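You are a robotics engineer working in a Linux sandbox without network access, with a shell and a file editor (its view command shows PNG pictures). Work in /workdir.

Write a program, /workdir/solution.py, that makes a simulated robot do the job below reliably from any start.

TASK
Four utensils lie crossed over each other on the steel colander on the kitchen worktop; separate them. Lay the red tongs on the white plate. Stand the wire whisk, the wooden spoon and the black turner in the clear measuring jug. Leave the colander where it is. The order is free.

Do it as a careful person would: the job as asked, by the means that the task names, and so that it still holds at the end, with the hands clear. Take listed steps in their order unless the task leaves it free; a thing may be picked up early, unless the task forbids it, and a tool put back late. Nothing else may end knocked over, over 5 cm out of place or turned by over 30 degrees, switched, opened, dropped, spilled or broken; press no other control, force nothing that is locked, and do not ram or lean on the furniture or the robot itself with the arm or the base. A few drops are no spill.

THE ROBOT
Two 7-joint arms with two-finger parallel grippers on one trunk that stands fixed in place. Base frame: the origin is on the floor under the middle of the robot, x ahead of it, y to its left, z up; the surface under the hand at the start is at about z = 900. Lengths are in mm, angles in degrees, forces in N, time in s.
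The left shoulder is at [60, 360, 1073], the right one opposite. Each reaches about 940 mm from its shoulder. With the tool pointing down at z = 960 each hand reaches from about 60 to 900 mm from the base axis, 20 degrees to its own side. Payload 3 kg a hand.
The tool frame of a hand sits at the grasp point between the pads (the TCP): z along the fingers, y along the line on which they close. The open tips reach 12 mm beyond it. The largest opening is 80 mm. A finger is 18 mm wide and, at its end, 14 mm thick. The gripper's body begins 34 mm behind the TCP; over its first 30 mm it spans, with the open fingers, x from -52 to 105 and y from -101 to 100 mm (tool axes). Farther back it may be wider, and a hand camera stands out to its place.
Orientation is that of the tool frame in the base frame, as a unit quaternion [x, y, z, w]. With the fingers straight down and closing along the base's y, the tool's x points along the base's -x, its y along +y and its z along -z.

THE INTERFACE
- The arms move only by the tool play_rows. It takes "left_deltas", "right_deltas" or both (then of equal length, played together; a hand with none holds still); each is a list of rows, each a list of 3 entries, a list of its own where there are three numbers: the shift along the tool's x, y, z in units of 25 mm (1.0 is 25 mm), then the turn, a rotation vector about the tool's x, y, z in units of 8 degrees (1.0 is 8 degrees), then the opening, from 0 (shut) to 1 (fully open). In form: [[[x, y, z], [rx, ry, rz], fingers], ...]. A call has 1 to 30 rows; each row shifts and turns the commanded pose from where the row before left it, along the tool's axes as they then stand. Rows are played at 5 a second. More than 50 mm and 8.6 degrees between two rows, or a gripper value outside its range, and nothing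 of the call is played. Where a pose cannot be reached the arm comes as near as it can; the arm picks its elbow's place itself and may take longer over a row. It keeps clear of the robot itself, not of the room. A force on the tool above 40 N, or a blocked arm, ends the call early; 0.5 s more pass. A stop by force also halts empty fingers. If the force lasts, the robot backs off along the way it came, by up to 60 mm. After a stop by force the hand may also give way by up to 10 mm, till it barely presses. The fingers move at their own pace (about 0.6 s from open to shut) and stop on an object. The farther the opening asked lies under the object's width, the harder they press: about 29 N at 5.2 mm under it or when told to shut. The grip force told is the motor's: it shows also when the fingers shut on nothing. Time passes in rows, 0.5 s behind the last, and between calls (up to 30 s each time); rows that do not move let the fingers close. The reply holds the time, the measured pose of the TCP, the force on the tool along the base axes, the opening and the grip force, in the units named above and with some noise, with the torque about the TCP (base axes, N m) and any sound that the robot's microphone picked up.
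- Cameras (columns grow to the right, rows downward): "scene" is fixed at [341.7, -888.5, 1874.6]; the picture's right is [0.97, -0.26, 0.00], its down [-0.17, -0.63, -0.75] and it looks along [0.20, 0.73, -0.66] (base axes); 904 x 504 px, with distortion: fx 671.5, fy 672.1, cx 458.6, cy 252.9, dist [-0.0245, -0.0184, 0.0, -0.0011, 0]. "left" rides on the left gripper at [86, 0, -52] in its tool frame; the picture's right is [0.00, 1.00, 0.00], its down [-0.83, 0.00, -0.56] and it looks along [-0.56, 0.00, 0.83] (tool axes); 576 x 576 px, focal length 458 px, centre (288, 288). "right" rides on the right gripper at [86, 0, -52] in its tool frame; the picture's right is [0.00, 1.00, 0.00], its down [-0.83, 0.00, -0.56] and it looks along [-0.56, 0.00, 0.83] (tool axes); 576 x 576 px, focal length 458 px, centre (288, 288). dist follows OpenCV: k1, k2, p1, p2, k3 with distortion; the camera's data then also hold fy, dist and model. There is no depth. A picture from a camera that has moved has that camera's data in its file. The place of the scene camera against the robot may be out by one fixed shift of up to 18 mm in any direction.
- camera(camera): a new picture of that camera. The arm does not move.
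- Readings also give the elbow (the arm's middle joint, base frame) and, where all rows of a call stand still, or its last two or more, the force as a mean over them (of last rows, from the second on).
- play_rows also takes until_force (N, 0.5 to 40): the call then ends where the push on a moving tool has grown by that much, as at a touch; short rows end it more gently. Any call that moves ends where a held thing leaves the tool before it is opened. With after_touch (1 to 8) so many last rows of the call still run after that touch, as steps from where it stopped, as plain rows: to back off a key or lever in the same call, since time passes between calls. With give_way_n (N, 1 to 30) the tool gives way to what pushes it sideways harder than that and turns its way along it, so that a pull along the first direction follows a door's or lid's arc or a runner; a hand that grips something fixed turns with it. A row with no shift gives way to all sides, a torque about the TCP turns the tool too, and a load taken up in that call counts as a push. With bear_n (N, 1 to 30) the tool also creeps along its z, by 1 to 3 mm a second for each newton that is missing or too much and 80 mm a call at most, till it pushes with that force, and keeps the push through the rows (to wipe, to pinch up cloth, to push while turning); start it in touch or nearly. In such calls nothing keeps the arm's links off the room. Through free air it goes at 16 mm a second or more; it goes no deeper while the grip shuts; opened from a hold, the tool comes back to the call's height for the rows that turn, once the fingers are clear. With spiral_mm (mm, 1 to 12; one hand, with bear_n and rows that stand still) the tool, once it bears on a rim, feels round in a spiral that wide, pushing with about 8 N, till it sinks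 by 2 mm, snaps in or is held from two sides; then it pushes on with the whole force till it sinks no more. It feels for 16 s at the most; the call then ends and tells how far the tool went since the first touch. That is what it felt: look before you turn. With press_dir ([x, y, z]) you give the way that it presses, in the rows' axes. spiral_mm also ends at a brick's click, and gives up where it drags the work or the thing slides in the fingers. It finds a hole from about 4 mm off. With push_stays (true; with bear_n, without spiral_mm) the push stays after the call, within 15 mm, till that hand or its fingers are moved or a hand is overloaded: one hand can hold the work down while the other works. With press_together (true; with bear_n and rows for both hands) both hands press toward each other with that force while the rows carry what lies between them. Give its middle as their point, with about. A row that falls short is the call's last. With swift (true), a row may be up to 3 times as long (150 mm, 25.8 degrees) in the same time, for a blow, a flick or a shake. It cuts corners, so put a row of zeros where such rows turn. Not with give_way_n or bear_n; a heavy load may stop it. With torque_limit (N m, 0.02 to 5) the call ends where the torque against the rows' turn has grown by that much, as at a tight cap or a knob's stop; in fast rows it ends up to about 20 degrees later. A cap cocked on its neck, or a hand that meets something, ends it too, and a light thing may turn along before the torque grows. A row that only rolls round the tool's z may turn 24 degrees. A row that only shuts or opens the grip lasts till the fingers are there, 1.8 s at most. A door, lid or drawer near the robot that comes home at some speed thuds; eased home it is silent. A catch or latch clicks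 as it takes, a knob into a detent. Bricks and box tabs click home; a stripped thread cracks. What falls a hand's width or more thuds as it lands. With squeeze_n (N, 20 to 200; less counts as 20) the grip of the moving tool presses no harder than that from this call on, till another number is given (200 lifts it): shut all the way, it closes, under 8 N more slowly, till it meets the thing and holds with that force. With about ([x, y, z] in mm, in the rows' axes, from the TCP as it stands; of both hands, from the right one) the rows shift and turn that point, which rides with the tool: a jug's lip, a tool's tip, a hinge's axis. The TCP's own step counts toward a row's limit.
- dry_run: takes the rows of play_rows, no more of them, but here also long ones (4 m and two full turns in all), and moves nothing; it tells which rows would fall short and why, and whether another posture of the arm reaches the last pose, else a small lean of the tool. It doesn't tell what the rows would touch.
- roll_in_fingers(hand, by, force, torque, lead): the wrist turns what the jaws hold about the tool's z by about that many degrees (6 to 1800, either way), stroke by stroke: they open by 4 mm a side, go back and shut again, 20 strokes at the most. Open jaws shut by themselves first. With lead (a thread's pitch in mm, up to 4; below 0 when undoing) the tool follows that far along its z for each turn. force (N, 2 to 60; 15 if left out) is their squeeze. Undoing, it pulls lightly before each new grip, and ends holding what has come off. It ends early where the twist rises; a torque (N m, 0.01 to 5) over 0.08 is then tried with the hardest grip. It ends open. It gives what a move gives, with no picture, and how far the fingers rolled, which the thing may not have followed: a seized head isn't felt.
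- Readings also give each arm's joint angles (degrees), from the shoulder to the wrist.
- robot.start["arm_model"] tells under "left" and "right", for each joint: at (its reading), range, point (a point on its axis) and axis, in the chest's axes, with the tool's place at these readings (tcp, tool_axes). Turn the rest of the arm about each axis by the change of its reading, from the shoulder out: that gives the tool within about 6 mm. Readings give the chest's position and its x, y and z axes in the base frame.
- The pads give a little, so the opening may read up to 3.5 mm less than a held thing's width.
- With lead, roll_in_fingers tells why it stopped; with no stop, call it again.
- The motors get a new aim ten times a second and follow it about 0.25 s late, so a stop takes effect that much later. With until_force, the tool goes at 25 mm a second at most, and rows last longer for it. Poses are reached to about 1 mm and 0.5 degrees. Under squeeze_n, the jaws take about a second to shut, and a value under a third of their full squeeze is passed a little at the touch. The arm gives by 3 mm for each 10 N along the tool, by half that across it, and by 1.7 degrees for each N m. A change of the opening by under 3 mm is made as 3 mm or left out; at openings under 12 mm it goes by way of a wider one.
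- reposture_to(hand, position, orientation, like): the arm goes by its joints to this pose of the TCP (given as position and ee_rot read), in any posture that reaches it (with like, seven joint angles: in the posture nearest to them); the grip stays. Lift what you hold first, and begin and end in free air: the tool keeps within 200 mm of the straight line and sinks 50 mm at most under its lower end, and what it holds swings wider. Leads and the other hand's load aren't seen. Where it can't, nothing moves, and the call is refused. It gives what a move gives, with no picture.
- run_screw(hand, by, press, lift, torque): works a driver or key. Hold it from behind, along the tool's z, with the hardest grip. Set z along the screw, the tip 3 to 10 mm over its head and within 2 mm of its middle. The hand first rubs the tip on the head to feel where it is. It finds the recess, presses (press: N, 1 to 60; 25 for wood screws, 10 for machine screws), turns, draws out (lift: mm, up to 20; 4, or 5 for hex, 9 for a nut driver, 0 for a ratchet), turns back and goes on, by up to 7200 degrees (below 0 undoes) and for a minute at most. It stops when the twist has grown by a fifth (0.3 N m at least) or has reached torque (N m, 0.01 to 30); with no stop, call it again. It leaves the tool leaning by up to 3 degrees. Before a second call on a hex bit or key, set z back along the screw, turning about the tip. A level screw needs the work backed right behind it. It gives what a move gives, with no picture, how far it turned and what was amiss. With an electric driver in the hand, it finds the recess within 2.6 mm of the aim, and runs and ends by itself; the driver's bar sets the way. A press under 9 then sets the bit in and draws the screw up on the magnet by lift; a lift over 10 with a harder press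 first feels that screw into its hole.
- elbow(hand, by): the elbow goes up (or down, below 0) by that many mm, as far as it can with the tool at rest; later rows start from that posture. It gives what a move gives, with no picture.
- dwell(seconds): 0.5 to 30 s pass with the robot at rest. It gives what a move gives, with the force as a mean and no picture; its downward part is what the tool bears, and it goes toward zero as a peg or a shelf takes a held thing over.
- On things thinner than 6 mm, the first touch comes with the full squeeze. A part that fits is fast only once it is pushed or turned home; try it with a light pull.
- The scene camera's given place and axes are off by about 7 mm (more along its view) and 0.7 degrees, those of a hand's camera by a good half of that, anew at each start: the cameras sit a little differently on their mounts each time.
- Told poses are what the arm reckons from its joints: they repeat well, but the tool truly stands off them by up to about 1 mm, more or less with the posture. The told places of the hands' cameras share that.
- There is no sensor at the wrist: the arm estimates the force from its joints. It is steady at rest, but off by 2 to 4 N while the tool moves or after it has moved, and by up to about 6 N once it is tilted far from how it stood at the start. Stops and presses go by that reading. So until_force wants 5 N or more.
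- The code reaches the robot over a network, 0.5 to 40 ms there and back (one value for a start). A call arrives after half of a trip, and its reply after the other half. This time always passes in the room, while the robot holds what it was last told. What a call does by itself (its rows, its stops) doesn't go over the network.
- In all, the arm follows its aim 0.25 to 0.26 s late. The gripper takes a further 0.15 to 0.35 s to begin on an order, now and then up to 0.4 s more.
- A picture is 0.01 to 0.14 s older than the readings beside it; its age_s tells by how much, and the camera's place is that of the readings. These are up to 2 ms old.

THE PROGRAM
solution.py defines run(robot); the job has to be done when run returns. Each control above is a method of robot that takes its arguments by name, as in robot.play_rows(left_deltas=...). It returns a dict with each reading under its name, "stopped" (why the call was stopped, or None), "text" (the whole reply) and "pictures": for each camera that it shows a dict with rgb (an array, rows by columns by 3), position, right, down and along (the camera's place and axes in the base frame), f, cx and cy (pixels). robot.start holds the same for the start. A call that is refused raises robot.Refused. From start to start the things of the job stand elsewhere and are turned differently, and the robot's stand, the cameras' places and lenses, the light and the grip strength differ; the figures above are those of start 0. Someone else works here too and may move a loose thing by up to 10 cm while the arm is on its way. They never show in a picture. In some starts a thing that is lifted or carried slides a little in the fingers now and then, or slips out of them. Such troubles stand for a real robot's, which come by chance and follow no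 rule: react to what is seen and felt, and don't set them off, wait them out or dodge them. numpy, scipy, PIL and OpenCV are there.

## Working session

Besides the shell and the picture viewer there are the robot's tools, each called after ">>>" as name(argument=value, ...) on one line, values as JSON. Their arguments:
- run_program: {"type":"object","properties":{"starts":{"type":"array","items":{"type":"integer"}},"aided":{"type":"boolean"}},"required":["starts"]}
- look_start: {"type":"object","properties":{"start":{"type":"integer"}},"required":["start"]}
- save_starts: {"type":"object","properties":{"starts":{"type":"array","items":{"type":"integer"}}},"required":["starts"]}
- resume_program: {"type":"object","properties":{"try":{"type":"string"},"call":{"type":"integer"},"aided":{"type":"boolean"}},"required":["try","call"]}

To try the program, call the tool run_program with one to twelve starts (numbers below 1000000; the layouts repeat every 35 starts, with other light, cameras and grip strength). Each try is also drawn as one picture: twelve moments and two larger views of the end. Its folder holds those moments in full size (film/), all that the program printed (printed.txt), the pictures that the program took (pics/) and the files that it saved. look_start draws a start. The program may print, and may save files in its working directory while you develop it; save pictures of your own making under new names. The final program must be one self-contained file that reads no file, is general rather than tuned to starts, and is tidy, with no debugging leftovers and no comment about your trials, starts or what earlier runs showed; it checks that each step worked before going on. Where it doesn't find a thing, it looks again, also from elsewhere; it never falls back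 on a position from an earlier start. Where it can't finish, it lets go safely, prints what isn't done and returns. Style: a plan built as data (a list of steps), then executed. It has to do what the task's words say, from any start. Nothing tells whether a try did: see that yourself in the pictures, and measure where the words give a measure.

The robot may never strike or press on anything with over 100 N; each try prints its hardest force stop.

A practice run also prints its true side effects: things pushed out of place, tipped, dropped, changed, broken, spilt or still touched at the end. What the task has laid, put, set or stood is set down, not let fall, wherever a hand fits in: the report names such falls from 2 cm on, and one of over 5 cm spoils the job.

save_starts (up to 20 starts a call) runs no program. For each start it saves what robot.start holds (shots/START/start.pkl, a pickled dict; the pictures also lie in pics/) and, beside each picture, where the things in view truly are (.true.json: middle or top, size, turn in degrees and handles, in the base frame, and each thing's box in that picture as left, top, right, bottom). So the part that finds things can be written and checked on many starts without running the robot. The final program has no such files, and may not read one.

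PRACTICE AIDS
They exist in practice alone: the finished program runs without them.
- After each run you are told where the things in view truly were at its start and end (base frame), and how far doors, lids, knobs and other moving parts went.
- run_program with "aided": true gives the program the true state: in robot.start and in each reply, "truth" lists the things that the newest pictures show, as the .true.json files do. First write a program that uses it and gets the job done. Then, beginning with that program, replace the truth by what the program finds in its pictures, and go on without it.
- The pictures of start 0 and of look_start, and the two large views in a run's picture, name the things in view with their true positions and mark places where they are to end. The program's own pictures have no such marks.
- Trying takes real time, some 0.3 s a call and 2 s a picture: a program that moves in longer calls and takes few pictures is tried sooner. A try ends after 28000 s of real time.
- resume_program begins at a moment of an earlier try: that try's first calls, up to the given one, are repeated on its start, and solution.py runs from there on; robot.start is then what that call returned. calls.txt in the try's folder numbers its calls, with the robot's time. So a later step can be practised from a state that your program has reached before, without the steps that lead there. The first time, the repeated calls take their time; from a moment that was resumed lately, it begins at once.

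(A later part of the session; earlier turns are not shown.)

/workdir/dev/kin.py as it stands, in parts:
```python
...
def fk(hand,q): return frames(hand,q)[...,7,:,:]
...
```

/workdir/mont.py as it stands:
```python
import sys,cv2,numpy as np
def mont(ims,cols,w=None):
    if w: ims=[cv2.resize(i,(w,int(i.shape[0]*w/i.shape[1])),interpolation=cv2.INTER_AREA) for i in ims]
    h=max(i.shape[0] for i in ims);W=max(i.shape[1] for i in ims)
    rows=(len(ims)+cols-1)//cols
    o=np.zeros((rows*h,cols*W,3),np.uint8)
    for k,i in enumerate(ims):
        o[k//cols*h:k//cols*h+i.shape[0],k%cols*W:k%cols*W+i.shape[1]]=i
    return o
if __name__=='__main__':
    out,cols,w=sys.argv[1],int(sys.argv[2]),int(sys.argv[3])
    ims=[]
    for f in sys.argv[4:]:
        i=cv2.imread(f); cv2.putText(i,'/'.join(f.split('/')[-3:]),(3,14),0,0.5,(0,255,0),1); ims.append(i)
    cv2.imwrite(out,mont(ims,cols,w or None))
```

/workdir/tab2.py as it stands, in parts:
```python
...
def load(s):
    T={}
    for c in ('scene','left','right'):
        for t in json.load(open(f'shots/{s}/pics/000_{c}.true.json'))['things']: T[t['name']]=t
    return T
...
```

```bash
cd /workdir; ls runs/003_start0 runs/003_start0/pics runs/003_start0/film; head -c 3500 runs/003_start0/printed.txt; head -5 runs/003_start0/calls.txt | cut -c1-200; python3 mont.py v/a.png 4 480 $(ls runs/003_start0/pics/*_{right,left}.png | grep -v 000_)
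```

```text
runs/003_start0:
calls.txt
film
film.png
log.pkl
pics
printed.txt
solution.py

runs/003_start0/film:
00_0s.png
01_8s.png
02_8s.png
03_10s.png
04_16s.png
05_16s.png
06_16s.png
07_22s.png
08_28s.png
09_33s.png
10_33s.png
11_33s.png

runs/003_start0/pics:
000_left.json
000_left.png
000_right.json
000_right.png
000_scene.json
000_scene.png
002_right.json
002_right.png
004_right.json
004_right.png
006_right.json
006_right.png
009_right.json
009_right.png
011_right.json
011_right.png
012_scene.json
012_scene.png
014_left.json
014_left.png
016_left.json
016_left.png
019_left.json
019_left.png
020_scene.json
020_scene.png
right [450, -300, 1300] -> [449.4, -300.1, 1299.3] [4.5, -45.9, 4.2, 135.7, -1.3, 60.4, 8.7] 1.6 None [] [ 449.3 -300.4 1299.5]
time: 1.6
left_position: [505.6, 230.6, 1363.7]
left_ee_rot: [0.0, 1.0, 0.0, -0.001]
left_force: [-0.6, 1.3, 0.6]
left_moment: [-0.1, 0.0, -0.02]
left_grip_width: 80.1
left_finger_force: 0.1
left_joint angles: [7.4, -10.7, 7.4, 86.8, 1.5, 103.9, 15.0]
left_elbow: [80.1, 347.0, 1399.0]
right_position: [449.4, -300.1, 1299.3]
right_ee_rot: [0.002, 0.966, 0.0, 0.259]
right_force: [1.2, -0.7, 0.6]
right_moment: [-0.19, -0.19, 0.14]
right_grip_width: 80.1
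right_finger_force: 0.1
right_joint angles: [4.5, -45.9, 4.2, 135.7, -1.3, 60.4, 8.7]
right_elbow: [-110.0, -367.0, 1352.0]
right joints allow a turn about the tool's z of: [160.0, -260.0]
chest position: [0.2, -0.0, 1073.0]
chest axes: [[1.0, 0.0, -0.0002], [0.0, 1.0, 0.0], [0.0002, 0.0, 1.0]]
dict_keys(['stopped', 'text', 'time', 'left_position', 'left_ee_rot', 'left_force', 'left_moment', 'left_grip_width', 'left_finger_force', 'left_joint angles', 'left_elbow', 'right_position', 'right_ee_rot', 'right_force', 'right_moment', 'right_grip_width', 'right_finger_force', 'right_joint angles', 'right_elbow', "right joints allow a turn about the tool's z of", 'chest position', 'chest axes', 'truth', 'pictures'])
dict_keys(['stopped', 'text', 'taken', 'truth', 'pictures']) taken
right [420, -300, 1300] -> [420.1, -300.1, 1300.4] [3.6, -63.0, 6.1, 156.4, -3.4, 31.9, 11.0] 2.9 None [] [ 420.  -300.1 1300.1]
right [420, -100, 1250] -> [419.8, -99.1, 1249.6] [-1.7, -53.2, 37.7, 149.4, -0.3, 28.5, 37.0] 4.7 None [] [ 419.7  -98.8 1249.2]
right [450, -400, 1150] -> [451.8, -400.8, 1149.1] [27.2, -60.7, -54.1, 172.3, -42.0, 0.1, -9.0] 7.5 None [] [ 451.6 -400.6 1149.6]
right [450, -400, 1400] -> [450.0, -399.3, 1400.8] [40.3, -60.2, -28.4, 129.7, -23.3, 56.2, -2.5] 9.7 None [] [ 449.9 -399.4 1400.8]
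left [400, 230, 1300] -> [400.2, 230.2, 1299.7] [11.8, -63.5, 9.0, 156.4, -0.5, 32.3, 10.4] 11.9 None [] [ 400.3  230.5 1299.4]
left [400, 200, 1150] -> [399.4, 200.4, 1150.1] [1.9, -56.9, 10.9, 173.7, -64.0, -6.2, 71.4] 14.0 None [] [ 399.1  199.5 1149.8]
left [350, 100, 1300] -> [349.9, 98.9, 1299.2] [26.3, -43.3, 23.4, 132.2, -26.2, 70.6, 71.2] 16.0 None [] [ 349.9   99.2 1298.8]
left [300, 300, 1350] -> [300.3, 301.0, 1350.5] [37.9, -48.6, -10.6, 116.8, -8.4, 110.8, 27.8] 18.1 None [] [ 299.9  300.4 1350.6]
rep [  5.  -25.3   7.8 110.5   3.3  94.7  12.4] [5.1, -25.4, 7.8, 110.5, 3.2, 94.7, 12.6] [450.0, -250.1, 1299.8] 19.9 None time: 19.9 | left_position: [299.8, 301.2, 1350.9] | left_ee_rot: [-0.001, 1.0, -0.001, 0.003] | left_force: [-2.1, 0.1, 1.5] | left_moment: [0.07, -0.15, -0.12] | left_grip_width: 80.1 | left_finger_force: 0.1 | l
right [450, -200, 1300] -> [449.2, -199.5, 1300.7] [6.7, -22.9, 11.9, 107.9, 4.4, 94.5, 18.2] 20.8 None [] [ 449.5 -199.3 1301. ]
rep [ 40.5 -26.7 -17.9 110.3  -8.   95.2  23.8] [37.8, -26.4, -15.9, 110.4, -7.2, 95.0, 22.9] [450.1, -250.1, 1299.7] 22.4 None time: 22.4 | left_position: [299.7, 300.8, 1351.0] | left_ee_rot: [-0.001, 1.0, -0.002, 0.003] | left_force: [-0.7, 1.4, 0.9] | left_moment: [-0.12, 0.0, 0.01] | left_grip_width: 80.1 | left_finger_force: 0.1 | lef
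right [450, -200, 1300] -> [449.8, -199.8, 1300.0] [38.9, -22.8, -12.5, 107.8, -4.6, 94.7, 27.2] 23.3 None [] [ 449.7 -199.3 1300.3]
rep [  40.5  -26.7  -17.9  110.3   -8.    95.2 -126.2] [40.9, -26.8, -18.1, 110.3, -8.1, 95.3, -126.1] [449.9, -249.9, 1299.9] 27.7 None time: 271 1.6 s play_rows
2 1.6 s camera
3 2.9 s play_rows
4 3.0 s camera
5 4.7 s play_rows
```

View /workdir/v/a.png

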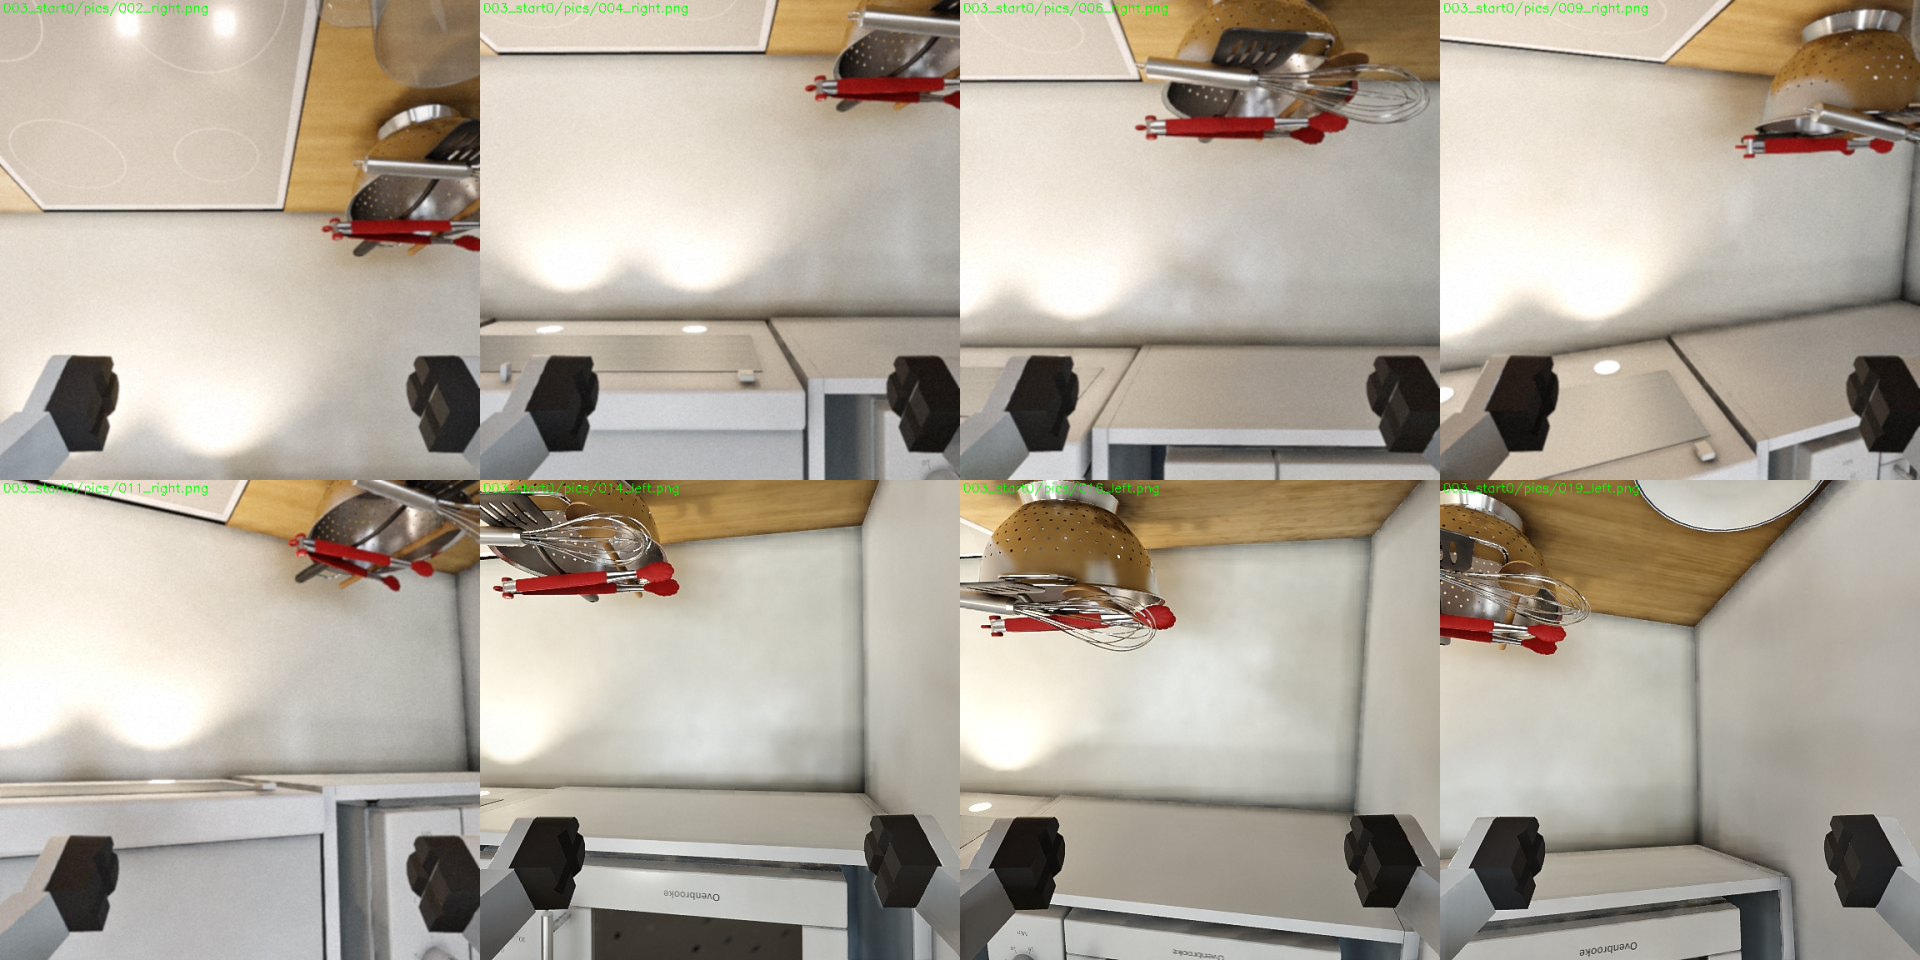

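```bash
cd /workdir; cat > dev/cam.py <<'E'
import json,cv2,numpy as np
def loadpic(path):
    c=json.load(open(path[:-4]+'.json'));c={k:(np.array(v) if isinstance(v,list) else v) for k,v in c.items()}
    c['rgb']=cv2.imread(path)[...,::-1].copy();return c
def proj(c,P):
    d=np.asarray(P,float)-c['position'];z=d@c['along'];x=d@c['right']/z;y=d@c['down']/z
    if 'dist' in c:
        k1,k2,p1,p2,k3=c['dist'];r=x*x+y*y;g=1+k1*r+k2*r*r+k3*r**3
        x,y=x*g+2*p1*x*y+p2*(r+2*x*x),y*g+p1*(r+2*y*y)+2*p2*x*y
    return np.stack([c['cx']+c['f']*x,c['cy']+c.get('fy',c['f'])*y],-1),z
def ray(c,u,v):
    x,y=(u-c['cx'])/c['f'],(v-c['cy'])/c.get('fy',c['f'])
    if 'dist' in c:
        x,y=cv2.undistortPoints(np.array([[[x,y]]],float),np.eye(3),c['dist'])[0,0]
    d=c['along']+x*c['right']+y*c['down'];return d/np.linalg.norm(d)
def tri(obs):
    A=np.zeros((3,3));b=np.zeros(3)
    for c,u,v in obs:
        d=ray(c,u,v);M=np.eye(3)-np.outer(d,d);A+=M;b+=M@c['position']
    p=np.linalg.solve(A,b);return p.round(1),[np.round(np.linalg.norm(proj(c,p)[0]-[u,v]),1).item() for c,u,v in obs]
def onz(c,u,v,z):
    d=ray(c,u,v);return (c['position']+d*(z-c['position'][2])/d[2]).round(1)
def ortho(c,x0,x1,y0,y1,z,res=1.):
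    X,Y=np.meshgrid(np.arange(x1,x0,-res),np.arange(y1,y0,-res),indexing='ij')
    uv,d=proj(c,np.stack([X,Y,np.full_like(X,z)],-1));uv[d<1]=-9
    return cv2.remap(c['rgb'],uv[...,0].astype('f4'),uv[...,1].astype('f4'),cv2.INTER_LINEAR)
E
python3 -c "
import sys;sys.path.insert(0,'dev')
from cam import *
C={n:loadpic(f'runs/003_start0/pics/{n:03d}_{h}.png') for n,h in [(2,'right'),(4,'right'),(6,'right'),(9,'right'),(11,'right'),(14,'left'),(16,'left'),(19,'left')]}
def t(name,*o): print(name,tri([(C[n],(u%480)*1.2,(v%480)*1.2) for n,u,v in o]))
t('cupFR',(4,808,380),(6,1093,428),(9,1758,447),(11,323,787))
t('cupBR',(4,770,320),(6,1142,347),(9,1672,340),(11,237,777))
t('corner',(14,862,527),(16,1371,537),(19,1696,627),(11,455,573))
t('cupBL',(14,864,795),(16,1357,812),(19,1700,846))
t('cupFL',(16,1413,933),(19,1790,878))
t('hood',(4,805,393),(11,321,792))
t('hobBL',(2,284,209),(4,766,52),(6,1141,80),(9,1667,63),(11,227,523))
t('switch',(4,747,377),(9,1706,452),(11,267,787))
L=loadpic('shots/0/pics/000_left.png');R=loadpic('shots/0/pics/000_right.png')
print('corner',onz(L,381,413,900),'frontleft',onz(L,446,1,900),'hob',onz(R,350,421,900),onz(R,391,0,900),onz(R,30,421,900))
"

```

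```text
cupFR (array([ 712.2, -209.5, 1395.9]), [1.4, 4.5, 4.0, 0.7])
cupBR (array([1010.1, -206.1, 1394.5]), [2.0, 2.2, 2.5, 4.2])
corner (array([1023.5,  378.4,  901.3]), [1.4, 3.6, 1.0, 2.0])
cupBL (array([1042.7,  388.2, 1385. ]), [3.1, 2.3, 2.3])
cupFL (array([ 711.3,  377.6, 1383.6]), [6.2, 4.2])
hood (array([ 700.1, -218.1, 1401.7]), [3.6, 3.3])
hobBL (array([1028.6, -212.3,  903.9]), [0.4, 0.5, 0.7, 1.0, 0.7])
switch (array([ 718.8, -271.2, 1394.7]), [0.4, 0.3, 0.3])
corner [1023.1  384.5  900. ] frontleft [438.7 380.8 900. ] hob [1039.9 -210.9  900. ] [ 481.7 -216.5  900. ] [1039.2 -711.9  900. ]
```

```bash
cd /workdir; grep -ho '"name": "\(fridge door\|hood[a-z ]*\|[a-z ]*knob\)"[^}]*' shots/{10,2}/pics/*.true.json | sort -u | cut -c1-250; python3 -c "
import sys;sys.path.insert(0,'dev')
from cam import *
from mont import mont
ims=[]
for s,off in ((6,(100,-100)),(10,(150,-100)),(8,(150,-100)),(0,(0,0))):
    c=loadpic(f'shots/{s}/pics/000_scene.png');im=c['rgb'][...,::-1].copy()
    def line(a,b,col):
        P=np.linspace(a,b,30)+[off[0],off[1],0];uv,z=proj(c,P);ok=(z>100)&(np.abs(uv-[450,250]).max(1)<700)
        cv2.polylines(im,[uv[ok].astype(int)],False,col,1)
    for a,b in [((438,382,900),(1030,382,900)),((1030,382,900),(1030,-800,900)),((438,382,900),(438,-800,900)),((438,-213,900),(1030,-213,900)),((438,382,900),(438,382,2000)),((710,382,1397),(710,-800,1397)),((710,382,1397),(710,382,2000)),((710,-210,1397),(710,-210,2000))]: line(a,b,(0,255,0))
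    for a,b in [((385,410,100),(385,410,1800)),((340,440,900),(340,440,1400)),((660,-4,1440),(660,-4,1640))]: line(a,b,(255,0,255))
    ims.append(im)
cv2.imwrite('v/a.png',mont(ims,2))
"
```

```text
"name": "fridge door", "centre": [563.0, 635.0, 1317.0], "handles": [[502.0, 356.0, 1030.0]], "moves": "turns", "axis": [0.0, 0.0, -1.0], "pivot": [530.0, 930.0, 780.0], "now": 0.0, "shut_open": [0.0, 82.0]
"name": "fridge door", "centre": [563.0, 635.0, 1317.0], "handles": [[502.0, 356.0, 1030.0]], "moves": "turns", "axis": [0.0, 0.0, -1.0], "pivot": [530.0, 930.0, 780.0], "now": 0.0, "shut_open": [0.0, 82.0], "box": [336, -10, 387, 280]
"name": "fridge door", "centre": [563.0, 635.0, 1317.0], "handles": [[502.0, 356.0, 1030.0]], "moves": "turns", "axis": [0.0, 0.0, -1.0], "pivot": [530.0, 930.0, 780.0], "now": 0.0, "shut_open": [0.0, 82.0], "box": [375, 39, 576, 415]
"name": "hood light switch", "centre": [875.0, -380.0, 1395.0], "handles": [[876.0, -380.0, 1391.0]], "moves": "turns", "axis": [0.0, -1.0, 0.0], "pivot": [875.0, -380.0, 1396.0], "now": 7.0, "shut_open": [-7.0, 7.0]
"name": "hood light switch", "centre": [875.0, -380.0, 1395.0], "handles": [[876.0, -380.0, 1391.0]], "moves": "turns", "axis": [0.0, -1.0, 0.0], "pivot": [875.0, -380.0, 1396.0], "now": 7.0, "shut_open": [-7.0, 7.0], "box": [691, 87, 706, 96]
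```

View /workdir/v/a.png

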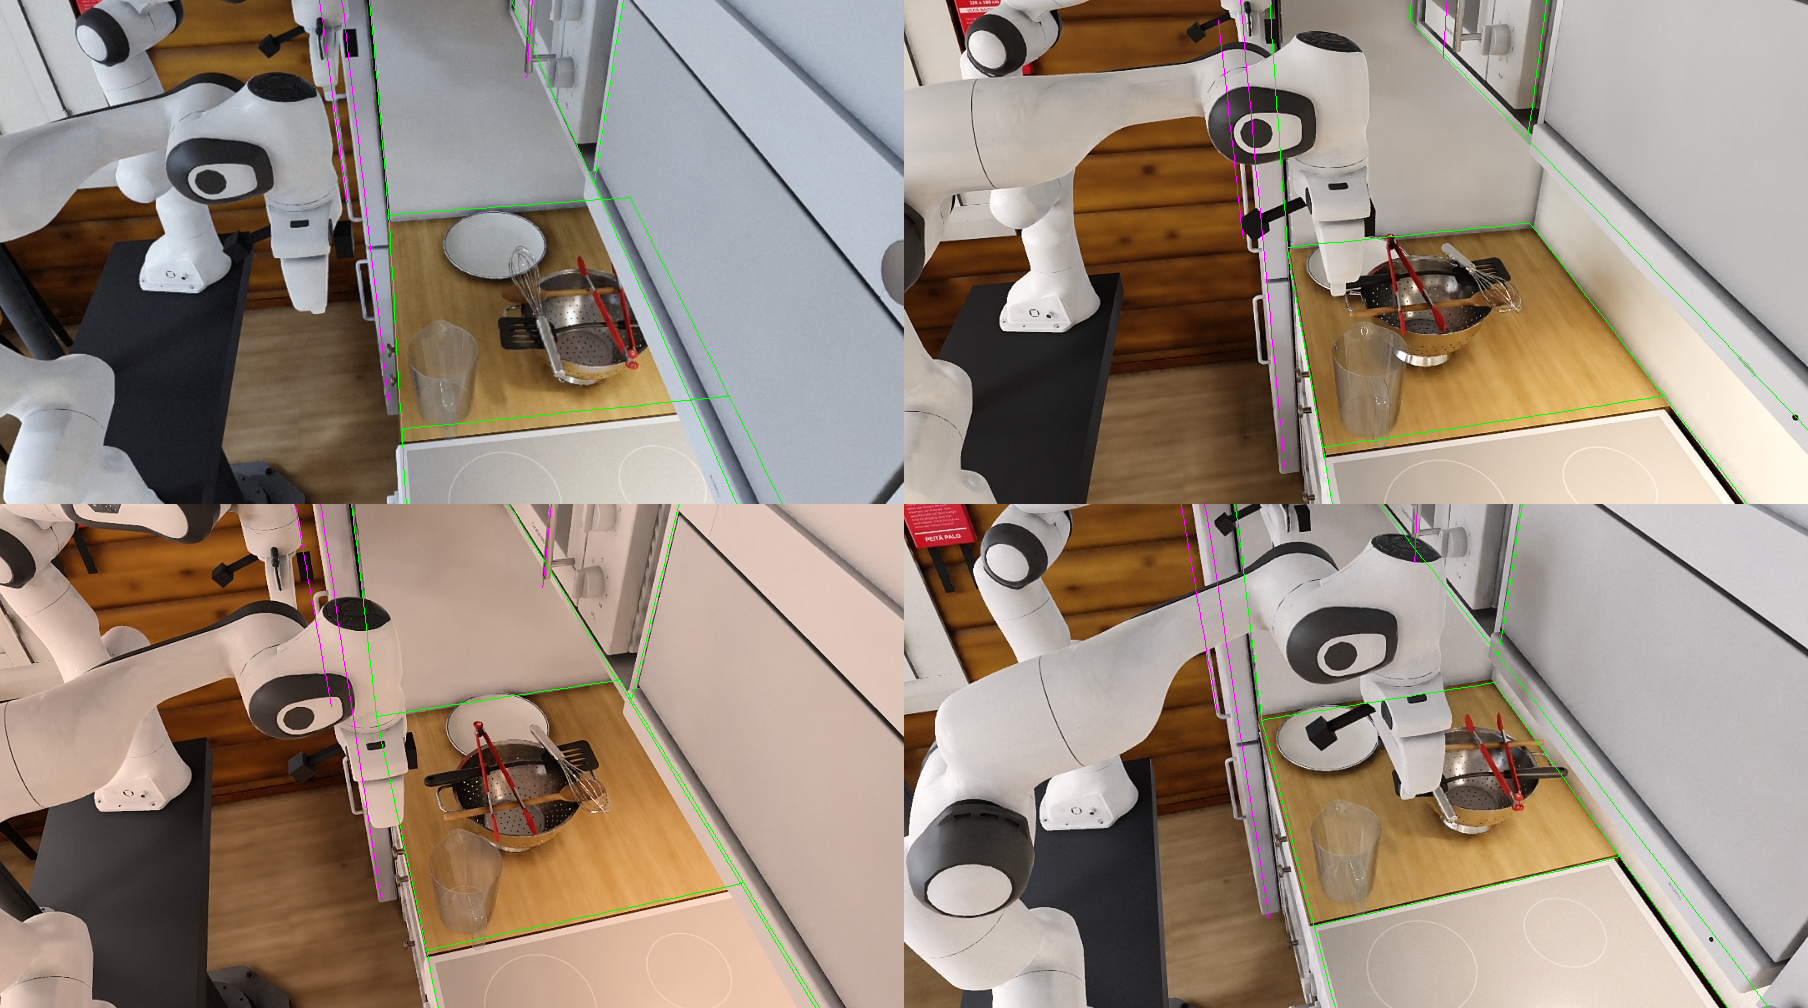

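```bash
cd /workdir; mkdir -p src; cat > src/p0_head.py <<'E'
"""Clear four utensils off a colander: the tongs onto the plate, the others into the measuring jug.

Lengths are in mm and angles in degrees.  Poses are 4 x 4 matrices in the robot's base frame.
"""
from dataclasses import dataclass, field

import cv2
import numpy as np
from scipy.optimize import least_squares, minimize
from scipy.spatial.transform import Rotation

HANDS = ("left", "right")
UP = np.array([0.0, 0.0, 1.0])


class Trouble(Exception):
    """A step did not work out; the message says why."""


# ---------------------------------------------------------------------------------- geometry

def unit(v):
    return v / np.maximum(np.linalg.norm(v, axis=-1, keepdims=True), 1e-9)


def dot(a, b):
    return np.einsum("...i,...i->...", a, b)


def heading(angle):
    a = np.radians(angle)
    return np.stack([np.cos(a), np.sin(a), np.zeros_like(a)], -1)


def turn(axes, *angles):
    """Rotation matrices from Euler angles, which may be arrays."""
    angles = np.stack(np.broadcast_arrays(*angles), -1).astype(float)
    flat = Rotation.from_euler(axes, angles.reshape(-1, len(axes)), degrees=True).as_matrix()
    return flat.reshape(angles.shape[:-1] + (3, 3))


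def pose(position=(0, 0, 0), rotation=np.eye(3)):
    position = np.asarray(position, float)
    out = np.zeros(np.broadcast_shapes(position.shape[:-1], rotation.shape[:-2]) + (4, 4))
    out[..., :3, :3], out[..., :3, 3], out[..., 3, 3] = rotation, position, 1
    return out


def inverse(poses):
    back = np.swapaxes(poses[..., :3, :3], -1, -2)
    return pose(-(back @ poses[..., :3, 3:])[..., 0], back)


def apply(poses, points):
    """Points (n, 3) carried by poses (..., 4, 4): (..., n, 3)."""
    return points @ np.swapaxes(poses[..., :3, :3], -1, -2) + poses[..., None, :3, 3]


def shifted(poses, offset):
    return pose(poses[..., :3, 3] + offset, poses[..., :3, :3])


def angle_between(a, b):
    return np.degrees(np.arccos(np.clip(dot(unit(a), unit(b)), -1, 1)))


def grid(*axes):
    """All combinations of the values along the axes, one flat array for each axis."""
    return [a.ravel() for a in np.meshgrid(*axes, indexing="ij")]


def beads(start, end, radius, count):
    """A row of balls (x, y, z, radius)."""
    return [(*p, radius) for p in np.linspace(start, end, count)]

E
cat > src/p1_arm.py <<'E'

# ---------------------------------------------------------------------------------- the arms

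UPPER_ARM, FOREARM, ELBOW_OFFSET, WRIST_OFFSET, TOOL_LENGTH = 316.0, 384.0, 82.5, 88.0, 207.0
LINKS = [(0, 0, 0), (0, 0, -1), (0, UPPER_ARM, 1), (ELBOW_OFFSET, 0, 1),      # offset, length, sine of the twist
         (-ELBOW_OFFSET, FOREARM, -1), (0, 0, 1), (WRIST_OFFSET, 0, 1)]
FLANGE = pose((0, 0, TOOL_LENGTH), turn("z", 180))
JOINT_SENSE = {"left": np.array([-1, 1, -1, -1, -1, -1, -1]), "right": np.array([1, 1, 1, -1, 1, -1, 1])}
JOINT_ZERO = np.array([0, 0, 0, 0, 0, 180, 0])

# Balls that cover each link, in that link's frame.
LINK_BALLS = [
    beads((0, 0, -290), (0, 0, -120), 75, 3) + [(0, -70, 0, 62)],
    [(0, 0, 0, 66), (0, 0, 70, 62), (0, -110, 0, 62), (0, -180, 0, 62)],
    [(0, 0, -80, 62), (40, 25, -35, 60), (82, 55, 0, 58)],
    [(0, 0, 0, 60), (0, 0, 55, 58), (-45, 45, 25, 60), (-82, 95, 0, 62)],
    [(0, 0, -230, 62), (0, 25, -185, 58), (0, 60, -145, 42), (0, 82, -105, 36), (0, 88, -60, 38),
     (0, 78, 0, 54), (0, 35, 0, 54)],
    [(0, 0, 5, 54), (45, 5, 0, 54), (88, 38, 0, 52), (88, -15, 0, 52)],
    [(0, 0, 80, 50)] + beads((0, -55, 82), (0, 55, 82), 34, 2),
]
# The gripper's body, the block on its back and the camera on its stalk, in the tool frame.
HAND_BALLS = np.array(
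    beads((0, -86, -52), (0, 86, -52), 20, 11) + beads((0, -76, -80), (0, 76, -80), 33, 6)
    + beads((-40, 0, -66), (-40, 0, -92), 20, 2) + [(90, 0, -56, 25)] + beads((68, 0, -70), (42, 0, -88), 13, 3))


def finger_balls(opening):
    side = [(x, y, z, r) for x in (-3, 3) for y, z, r in ((7, 5, 8), (8, -6, 9), (12, -18, 11), (15, -29, 12))]
    return np.array([(x, s * (opening / 2 + y), z, r) for s in (-1, 1) for x, y, z, r in side])


class Arm:
    """Kinematics of one arm.  Joint angles are as the robot reads them, and may come in batches."""

    def __init__(self, hand, start):
        model = start["arm_model"][hand]
        self.hand = hand
        self.sense = JOINT_SENSE[hand]
        self.shoulder = np.add(start["chest position"], model["point"][0])
        self.low, self.high = np.array(model["range"], float).T

    def frames(self, joints):
        """The frames of the seven links and of the tool."""
        q = np.radians(np.asarray(joints, float) * self.sense + JOINT_ZERO)
        cos, sin = np.cos(q), np.sin(q)
        out = np.empty(q.shape[:-1] + (8, 4, 4))
        last = pose(self.shoulder)
        for i, (offset, length, twist) in enumerate(LINKS):
            step = np.zeros(q.shape[:-1] + (4, 4))
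            across, along = (2, 1) if twist else (1, 2)
            step[..., 0, 0], step[..., 0, 1], step[..., 0, 3], step[..., 3, 3] = cos[..., i], -sin[..., i], offset, 1
            step[..., across, 0], step[..., across, 1] = (twist or 1) * sin[..., i], (twist or 1) * cos[..., i]
            step[..., along, 2], step[..., along, 3] = -twist or 1, (-twist or 1) * length
            last = out[..., i, :, :] = last @ step
        out[..., 7, :, :] = last @ FLANGE
        return out

    def tool(self, joints):
        return self.frames(joints)[..., 7, :, :]

    def balls(self, joints):
        """The centres of the links' balls, and the tool's pose."""
        frames = self.frames(joints)
        parts = [apply(frames[..., i, :, :], np.array(b, float)[:, :3]) for i, b in enumerate(LINK_BALLS)]
        return np.concatenate(parts, -2), frames[..., 7, :, :]

    def slack(self, joints):
        """How far the nearest joint is from its stop."""
        return np.minimum(joints - self.low, self.high - joints).min(-1)

    def postures(self, tools, step=6.0, slack=7.0):
        """Postures that reach the tool poses, swept over the last joint: (index of the pose, joints)."""
        index, last = grid(np.arange(len(tools)), np.arange(self.low[6] + slack, self.high[6] - slack, step))
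        flange = (tools @ inverse(FLANGE))[index]
        q7 = np.radians(last * self.sense[6])[:, None]
        x6, y6 = np.cos(q7) * flange[:, :3, 0] - np.sin(q7) * flange[:, :3, 1], -flange[:, :3, 2]
        reach = flange[:, :3, 3] - WRIST_OFFSET * x6 - self.shoulder
        l1, l2 = np.hypot(UPPER_ARM, ELBOW_OFFSET), np.hypot(FOREARM, ELBOW_OFFSET)
        stretched = np.arctan2(ELBOW_OFFSET, UPPER_ARM) + np.arctan2(ELBOW_OFFSET, FOREARM)
        found = []
        with np.errstate(invalid="ignore"):
            q4 = -stretched - np.arccos((dot(reach, reach) - l1 ** 2 - l2 ** 2) / (2 * l1 * l2))
            s4, c4 = np.sin(q4)[:, None], np.cos(q4)[:, None]
            side = UPPER_ARM * s4 + ELBOW_OFFSET * (c4 - 1)
            ahead = UPPER_ARM * c4 - ELBOW_OFFSET * s4 + FOREARM
            rx, ry = dot(reach, x6), dot(reach, y6)
            for wrist in (1, -1):
                q6 = np.arctan2(rx, ry) + wrist * np.arccos(ahead[:, 0] / np.hypot(rx, ry))
                s6, c6 = np.sin(q6)[:, None], np.cos(q6)[:, None]
                y4, x5 = s6 * x6 + c6 * y6, c6 * x6 - s6 * y6
                x4 = (reach - ahead * y4) / side
                z4 = np.cross(x4, y4)
                q5 = np.arctan2(-dot(x5, z4), dot(x5, x4))
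                x3, z3 = c4 * x4 - s4 * y4, s4 * x4 + c4 * y4
                for k in (1, -1):
                    q = np.stack([np.arctan2(k * z3[:, 1], k * z3[:, 0]), k * np.arccos(z3[:, 2]),
                                  np.arctan2(-k * z4[:, 2], -k * x3[:, 2]), q4, q5, q6, q7[:, 0]], -1)
                    q = ((np.degrees(q) - JOINT_ZERO) * self.sense - self.low) % 360 + self.low
                    good = (self.slack(q) >= slack) & (q[:, 3] > np.degrees(stretched) + slack)
                    found.append((index[good], q[good]))
        return np.concatenate([f[0] for f in found]), np.concatenate([f[1] for f in found])

    def follow(self, joints, tools):
        """The posture that the least joint motion gives for nearby tool poses, and whether it gets there."""
        q = np.array(joints, float)
        for _ in range(10):
            frames = self.frames(q)
            tool = frames[..., 7, :, :]
            twist = np.cross(tool[..., :3, :3], tools[..., :3, :3], axis=-2).sum(-1) / 2
            error = np.concatenate([(tools[..., :3, 3] - tool[..., :3, 3]) / 300, twist], -1)
            if np.abs(error).max() < 3e-4:
                break
            axes = frames[..., :7, :3, 2] * self.sense[:, None]
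            lever = (tool[..., None, :3, 3] - frames[..., :7, :3, 3]) / 300
            jac = np.concatenate([np.cross(axes, lever), axes], -1)
            gram = np.swapaxes(jac, -1, -2) @ jac + 1e-3 * np.eye(6)
            change = np.degrees(jac @ np.linalg.solve(gram, error[..., None]))[..., 0]
            change /= np.maximum(np.abs(change).max(-1, keepdims=True) / 12, 1)
            q = np.clip(q + change, self.low + 1, self.high - 1)
        return q, np.abs(error).max(-1) < 4e-3

E
cat > build.py <<'E'
import glob,sys
def source(upto='p9'):
    return ''.join(open(f).read() for f in sorted(glob.glob('/workdir/src/p*.py')) if f.split('/')[-1][:2]<=upto)
if __name__=='__main__':
    s=source()
    for extra in sys.argv[1:]: s+='\n\n'+open(extra).read()
    open('/workdir/solution.py','w').write(s.rstrip()+'\n'); open('/workdir/lib.py','w').write(source())
E
python3 build.py; cat > t1.py <<'E'
import sys,pickle,time;sys.path.insert(0,'dev')
from lib import *
from cam import *
from mont import mont
import kin
st=pickle.load(open('shots/0/start.pkl','rb'))
rng=np.random.default_rng(0)
for h in HANDS:
    A=Arm(h,st);q=rng.uniform(A.low+20,A.high-20,(1000,7));T=A.tool(q)
    print(np.abs(T-kin.fk(h,q)).max())
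    t=time.time();i,Q=A.postures(T);print(time.time()-t,len(i),len(set(i)),np.abs(A.tool(Q)-T[i]).max())
    t=time.time();q2,ok=A.follow(q,shifted(T,[10,5,-10]));print(time.time()-t,ok.mean())
ims=[]
for s,crop in ((2,(0,400,0,300)),(4,(0,450,0,400)),(18,(0,450,0,450)),(21,(150,600,0,300)),(10,(100,550,0,400)),(9,(100,650,0,400))):
    st=pickle.load(open(f'shots/{s}/start.pkl','rb'));c=st['pictures']['scene'];im=c['rgb'][...,::-1].copy()
    for h in HANDS:
        A=Arm(h,st);P,T=A.balls(st[h+'_joint angles']);R=[b[3] for l in LINK_BALLS for b in l]
        H=np.r_[HAND_BALLS,finger_balls(80)];P=np.r_[P,apply(T,H[:,:3])];R=np.r_[R,H[:,3]]
        uv,z=proj(c,P);m=np.zeros(im.shape[:2],np.uint8)
        for (u,v),d,r in zip(uv,z,R):
            if d>50 and abs(u-450)<700 and abs(v-250)<600: cv2.circle(m,(int(u),int(v)),int(r*c['f']/d),1,-1)
        cs,_=cv2.findContours(m,cv2.RETR_LIST,cv2.CHAIN_APPROX_NONE);cv2.drawContours(im,cs,-1,(0,200,0) if h=='right' else (255,0,255),1)
    ims.append(im[crop[2]:crop[3],crop[0]:crop[1]])
cv2.imwrite('v/a.png',mont(ims,3))
E
python3 t1.py
```

```text
1.249000902703301e-16
0.12013649940490723 31490 987 3.2514435588382185e-11
0.027608633041381836 0.992
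1.249000902703301e-16
0.07572078704833984 31926 979 1.5234036254696548e-11
0.020069122314453125 0.984
```

View /workdir/v/a.png

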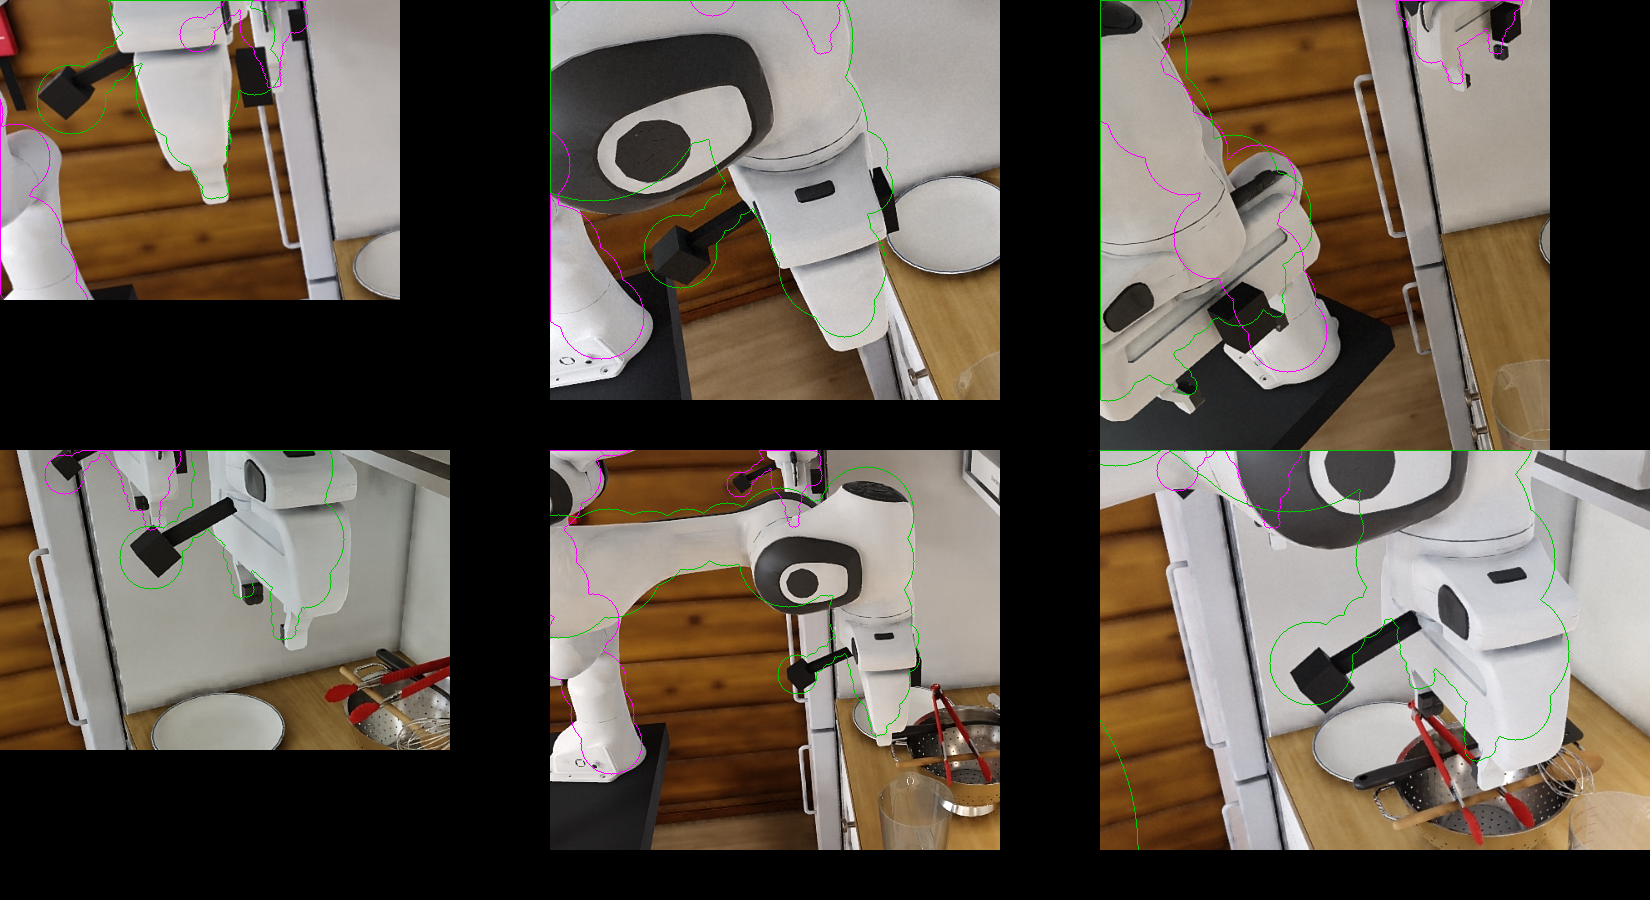

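```bash
cd /workdir; cat > src/p2_things.py <<'E'

# ---------------------------------------------------------------------------------- the things

TOP = 900.0                                     # height of the worktop
WORKTOP = (-592.0, -595.0)                      # its front edge (x) and its edge at the hob (y)
# Kitchen frame: origin under the corner of the back wall and the side panel, x into the wall, y into the panel.
FURNITURE = np.array([
    [(-600, -3000, 0), (500, 0, TOP)], [(-650, -3000, 0), (500, 0, 885)],         # worktop, knobs below it
    [(-610, -1100, 0), (500, -592, TOP + 6)],                                     # hob
    [(-4, -3000, 0), (500, 1500, 3000)], [(-3000, -3000, 0), (500, -1500, 3000)],  # walls
    [(-604, -2, 0), (500, 1500, 3000)], [(-658, 18, 0), (500, 1500, 3000)],       # side panel, fridge
    [(-700, 52, 0), (-600, 98, 1300)],                                            # fridge handles
    [(-334, -3000, 1387), (500, 0, 3000)], [(-380, -3000, 1425), (500, 0, 3000)],  # cupboard and hood, microwave
    [(-450, -3000, 1650), (500, -560, 3000)], [(-3000, -3000, 0), (500, 1500, 760)]], float)

RIM_RADIUS, RIM_HEIGHT = 118.0, 1025.0          # the colander
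COLANDER_WALL = np.array([(0, 922), (50, 922), (85, 948), (106, 985), (114, 1022), (152, 1022)], float)
JUG_FOOT, JUG_MOUTH, JUG_FLOOR, JUG_RIM = 43.0, 59.0, 905.0, 1045.0
JUG_WALL = np.array([(0, JUG_FLOOR - 2), (JUG_FOOT, JUG_FLOOR - 2), (JUG_MOUTH, JUG_RIM - 1)])
PLATE_RADIUS, PLATE_RIM = 112.0, 924.0
PLATE_WALL = np.array([(0, 906), (70, 906), (PLATE_RADIUS, PLATE_RIM - 2)])

E
cat > src/p3_world.py <<'E'

# ---------------------------------------------------------------------------------- clearances

FAR = 60.0                                      # gaps are not measured beyond this
LINK_RADII = np.array([b[3] for link in LINK_BALLS for b in link], float)
LINK_OF_BALL = np.array([i for i, link in enumerate(LINK_BALLS) for _ in link])
LINK_SPARE = 6.0                                # the links keep this much more room than the hand


def ball_gap(points, balls):
    """Distance of points (..., 3) from a set of balls."""
    centre = balls[:, :3].mean(0)
    flat, own = points.reshape(-1, 3) - centre, balls[:, :3] - centre
    gap = np.linalg.norm(flat, axis=1) - (np.linalg.norm(own, axis=1) + balls[:, 3]).max()
    near = gap < FAR + 70
    square = dot(flat[near], flat[near])[:, None] - 2 * flat[near] @ own.T + dot(own, own)
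    gap[near] = (np.sqrt(np.maximum(square, 0)) - balls[:, 3]).min(1)
    return gap.reshape(points.shape[:-1])


def vessel_gap(points, centre, wall):
    """Distance of points from a thin round vessel whose wall is given as (radius, height) corners."""
    r, z = np.hypot(points[..., 0] - centre[0], points[..., 1] - centre[1]), points[..., 2]
    gap = np.maximum(r - wall[:, 0].max(), z - wall[:, 1].max())
    near = gap < FAR + 70
    spot = np.stack([r[near], z[near]], -1)[:, None] - wall[:-1]
    run = np.diff(wall, axis=0)
    share = np.clip(dot(spot, run) / dot(run, run), 0, 1)
    gap[near] = np.linalg.norm(spot - share[..., None] * run, axis=-1).min(1)
    return gap - 2


def placed(balls, at):
    return np.column_stack([apply(at, balls[:, :3]), balls[:, 3]])


@dataclass
class Obstacles:
    """What a moving arm and its load must keep clear of."""
    kitchen: np.ndarray
    vessels: list = field(default_factory=list)      # (centre, wall)
    clusters: list = field(default_factory=list)     # arrays of balls

    def gap(self, points, radii):
        """The least gap of each set of balls (..., n, 3)."""
        local = ((points - self.kitchen[:3, 3]) @ self.kitchen[:3, :3]).astype(np.float32)
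        x, y, z = (np.ascontiguousarray(local[..., i]) for i in range(3))
        gap = np.full(points.shape[:-1], np.inf, np.float32)
        for low, high in FURNITURE.astype(np.float32):
            out = [np.maximum(np.maximum(a - v, v - b), 0) for v, a, b in zip((x, y, z), low, high)]
            np.minimum(gap, out[0] ** 2 + out[1] ** 2 + out[2] ** 2, out=gap)
        gap = np.sqrt(gap)
        for centre, wall in self.vessels:
            gap = np.minimum(gap, vessel_gap(points, centre, wall))
        for balls in self.clusters:
            gap = np.minimum(gap, ball_gap(points, balls))
        return np.minimum((gap - radii).min(-1), FAR)

    def gap_at(self, poses, balls):
        return self.gap(apply(poses, balls[:, :3]), balls[:, 3])


def hand_balls(opening):
    return np.concatenate([HAND_BALLS, finger_balls(opening)])


def link_gap(arm, joints, obstacles, carried):
    """The least gap of the links from the obstacles and from the carried balls (tool frame)."""
    links, tools = arm.balls(joints)
    moving = LINK_OF_BALL >= 2
    gap = obstacles.gap(links[..., moving, :], LINK_RADII[moving] + LINK_SPARE)
    far_back = LINK_OF_BALL <= 4
    seen_from_tool = (links[..., far_back, :] - tools[..., None, :3, 3]) @ tools[..., :3, :3]
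    return np.minimum(gap, (ball_gap(seen_from_tool, carried) - LINK_RADII[far_back]).min(-1))


def full_gap(arm, joints, obstacles, carried):
    return np.minimum(link_gap(arm, joints, obstacles, carried), obstacles.gap_at(arm.tool(joints), carried))


# ---------------------------------------------------------------------------------- paths

JOINT_WEIGHT = np.array([1.0, 1.0, 0.8, 0.8, 0.5, 0.5, 0.35])


def joint_distance(a, b):
    return np.linalg.norm((a - b) * JOINT_WEIGHT, axis=-1)


def joint_line(a, b):
    return np.linspace(a, b, int(joint_distance(a, b) / 0.7) + 2)


def find_path(arm, start, goal, free, rng, rounds=500):
    """Corners of a joint path on which free(joints) holds: two trees grown together, then cut short."""
    def reach(a, b):
        line = joint_line(a, b)[1:]
        good = free(line)
        return (b, True) if good.all() else (line[max(good.argmin() - 2, 0)] if good[:3].all() else None, False)

    def grow(tree, target, longest):
        near = int(joint_distance(np.array([node for node, _ in tree]), target).argmin())
        share = min(1.0, longest / max(joint_distance(tree[near][0], target), 1e-6))
        node, whole = reach(tree[near][0], tree[near][0] + share * (target - tree[near][0]))
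        if node is not None:
            tree.append((node, near))
        return node, whole and share == 1

    def branch(tree):
        nodes, i = [], len(tree) - 1
        while i >= 0:
            nodes.append(tree[i][0])
            i = tree[i][1]
        return nodes

    if reach(start, goal)[1]:
        return [start, goal]
    trees = [(start, -1)], [(goal, -1)]
    for k in range(rounds):
        spread = rng.uniform(4, 15 + 50 * k / rounds) / JOINT_WEIGHT
        targets = np.clip(start + rng.random((40, 1)) * (goal - start) + rng.normal(size=(40, 7)) * spread,
                          arm.low + 6, arm.high - 6)
        node, _ = grow(trees[k % 2], targets[free(targets).argmax()], 30)
        if node is not None and grow(trees[1 - k % 2], node, np.inf)[1]:
            break
    else:
        return None
    path = branch(trees[0])[::-1] + branch(trees[1])[1:]
    for _ in range(60):
        if len(path) < 3:
            break
        i, j = np.sort(rng.choice(len(path) - 1, 2, replace=False))
        a, b = (path[n] + rng.random() * (path[n + 1] - path[n]) for n in (i, j))
        if reach(a, b)[1]:
            path[i + 1:j + 1] = [a, b]
    corners = [path[0]]
    while len(path) > 1:
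        path = path[next((j for j in range(len(path) - 1, 1, -1) if reach(path[0], path[j])[1]), 1):]
        corners.append(path[0])
    return corners

E
python3 build.py
cat > dev/x2.py <<'E'
import pickle
np.set_printoptions(precision=1,suppress=True,linewidth=150)
def run(robot):
    st=robot.start;now=[st];rng=np.random.default_rng(0)
    T={t['name']:t for t in st['truth']} if isinstance(st['truth'],list) else {t['name']:t for t in st['truth']['things']}
    K=pose((1030+50,382-100,0))
    arms={h:Arm(h,st) for h in HANDS}
    col=np.array(T['colander']['centre']);jug=np.array(T['measuring jug']['centre']);pl=np.array(T['dinner plate']['centre'])
    def q(h): return np.array(now[0][h+'_joint angles'])
    def mount(h):
        c=st['pictures'][h];return inverse(pose(st[h+'_position'],Rotation.from_quat(st[h+'_ee_rot']).as_matrix()))@pose(c['position'],np.column_stack([c['right'],c['down'],c['along']]))
    def obst(h):
        o='left' if h=='right' else 'right';P,Tt=arms[o].balls(q(o))
        return Obstacles(K,[(jug,JUG_WALL)],[np.array([[*col[:2],930,200.]]),np.r_[np.column_stack([P,LINK_RADII+15]),placed(hand_balls(80),Tt)+[0,0,0,15]]])
    def look(h,target,az,el,dist):
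        A=arms[h];roll=np.arange(0,360,15.)
        R=turn('ZYZ',az,90+el,roll);C=pose(np.array(target)-dist*R[:,:,2],R);tools=C@inverse(mount(h))
        i,Q=A.postures(tools);O=obst(h);H=hand_balls(80)
        g=full_gap(A,Q,O,H) if len(Q) else np.zeros(0)
        Q=Q[g>20]
        if not len(Q): print('no pose',h,target,az,el);return
        for goal in Q[np.argsort(joint_distance(Q,q(h)))[:3]]:
            path=find_path(A,q(h),goal,lambda j:full_gap(A,j,O,H)>15,rng)
            if path: break
        else: print('no path');return
        for a,b in zip(path,path[1:]):
            for w in np.linspace(a,b,int(np.abs(b-a).max()/45)+2)[1:]:
                P=A.tool(w)
                try:
                    now[0]=robot.reposture_to(hand=h,position=P[:3,3].tolist(),orientation=Rotation.from_matrix(P[:3,:3]).as_quat().tolist(),like=w.tolist())
                    e=q(h)-w
                    if np.abs(e).max()>2 or now[0]['stopped']: print('  dev',w,e,now[0]['stopped'])
                except robot.Refused as e: print('ref',w,e);return
        robot.camera(camera=h);print(h,az,el,len(path),q(h),now[0]['time'],now[0].get(h+" joints allow a turn about the tool's z of"))
    c=[col[0],col[1],1035]
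    look('right',c,0,88,300);look('right',c,0,55,300);look('right',c,70,50,300);look('right',[c[0]+60,c[1],1035],90,15,330)
    look('right',[c[0]+89,c[1],1040],0,70,200);look('right',[c[0]-25,c[1],1040],0,80,230)
    look('right',[jug[0],jug[1],975],0,88,330);look('right',[jug[0],jug[1],975],30,50,330);look('right',[jug[0],jug[1],975],90,15,300)
    look('right',[col[0],col[1],985],60,10,400)
    look('right',[500,-450,1000],0,60,400)
    look('left',[pl[0],pl[1],910],-10,70,300);look('left',[pl[0],pl[1],910],-10,20,350);look('left',c,-30,50,330);look('left',c,0,12,380)
    P=arms['left'].tool(q('left'));look('right',P[:3,3]-80*P[:3,2],70,30,420)
    robot.camera(camera='scene')
E
python3 build.py dev/x2.py
```

```text
(no output)
```

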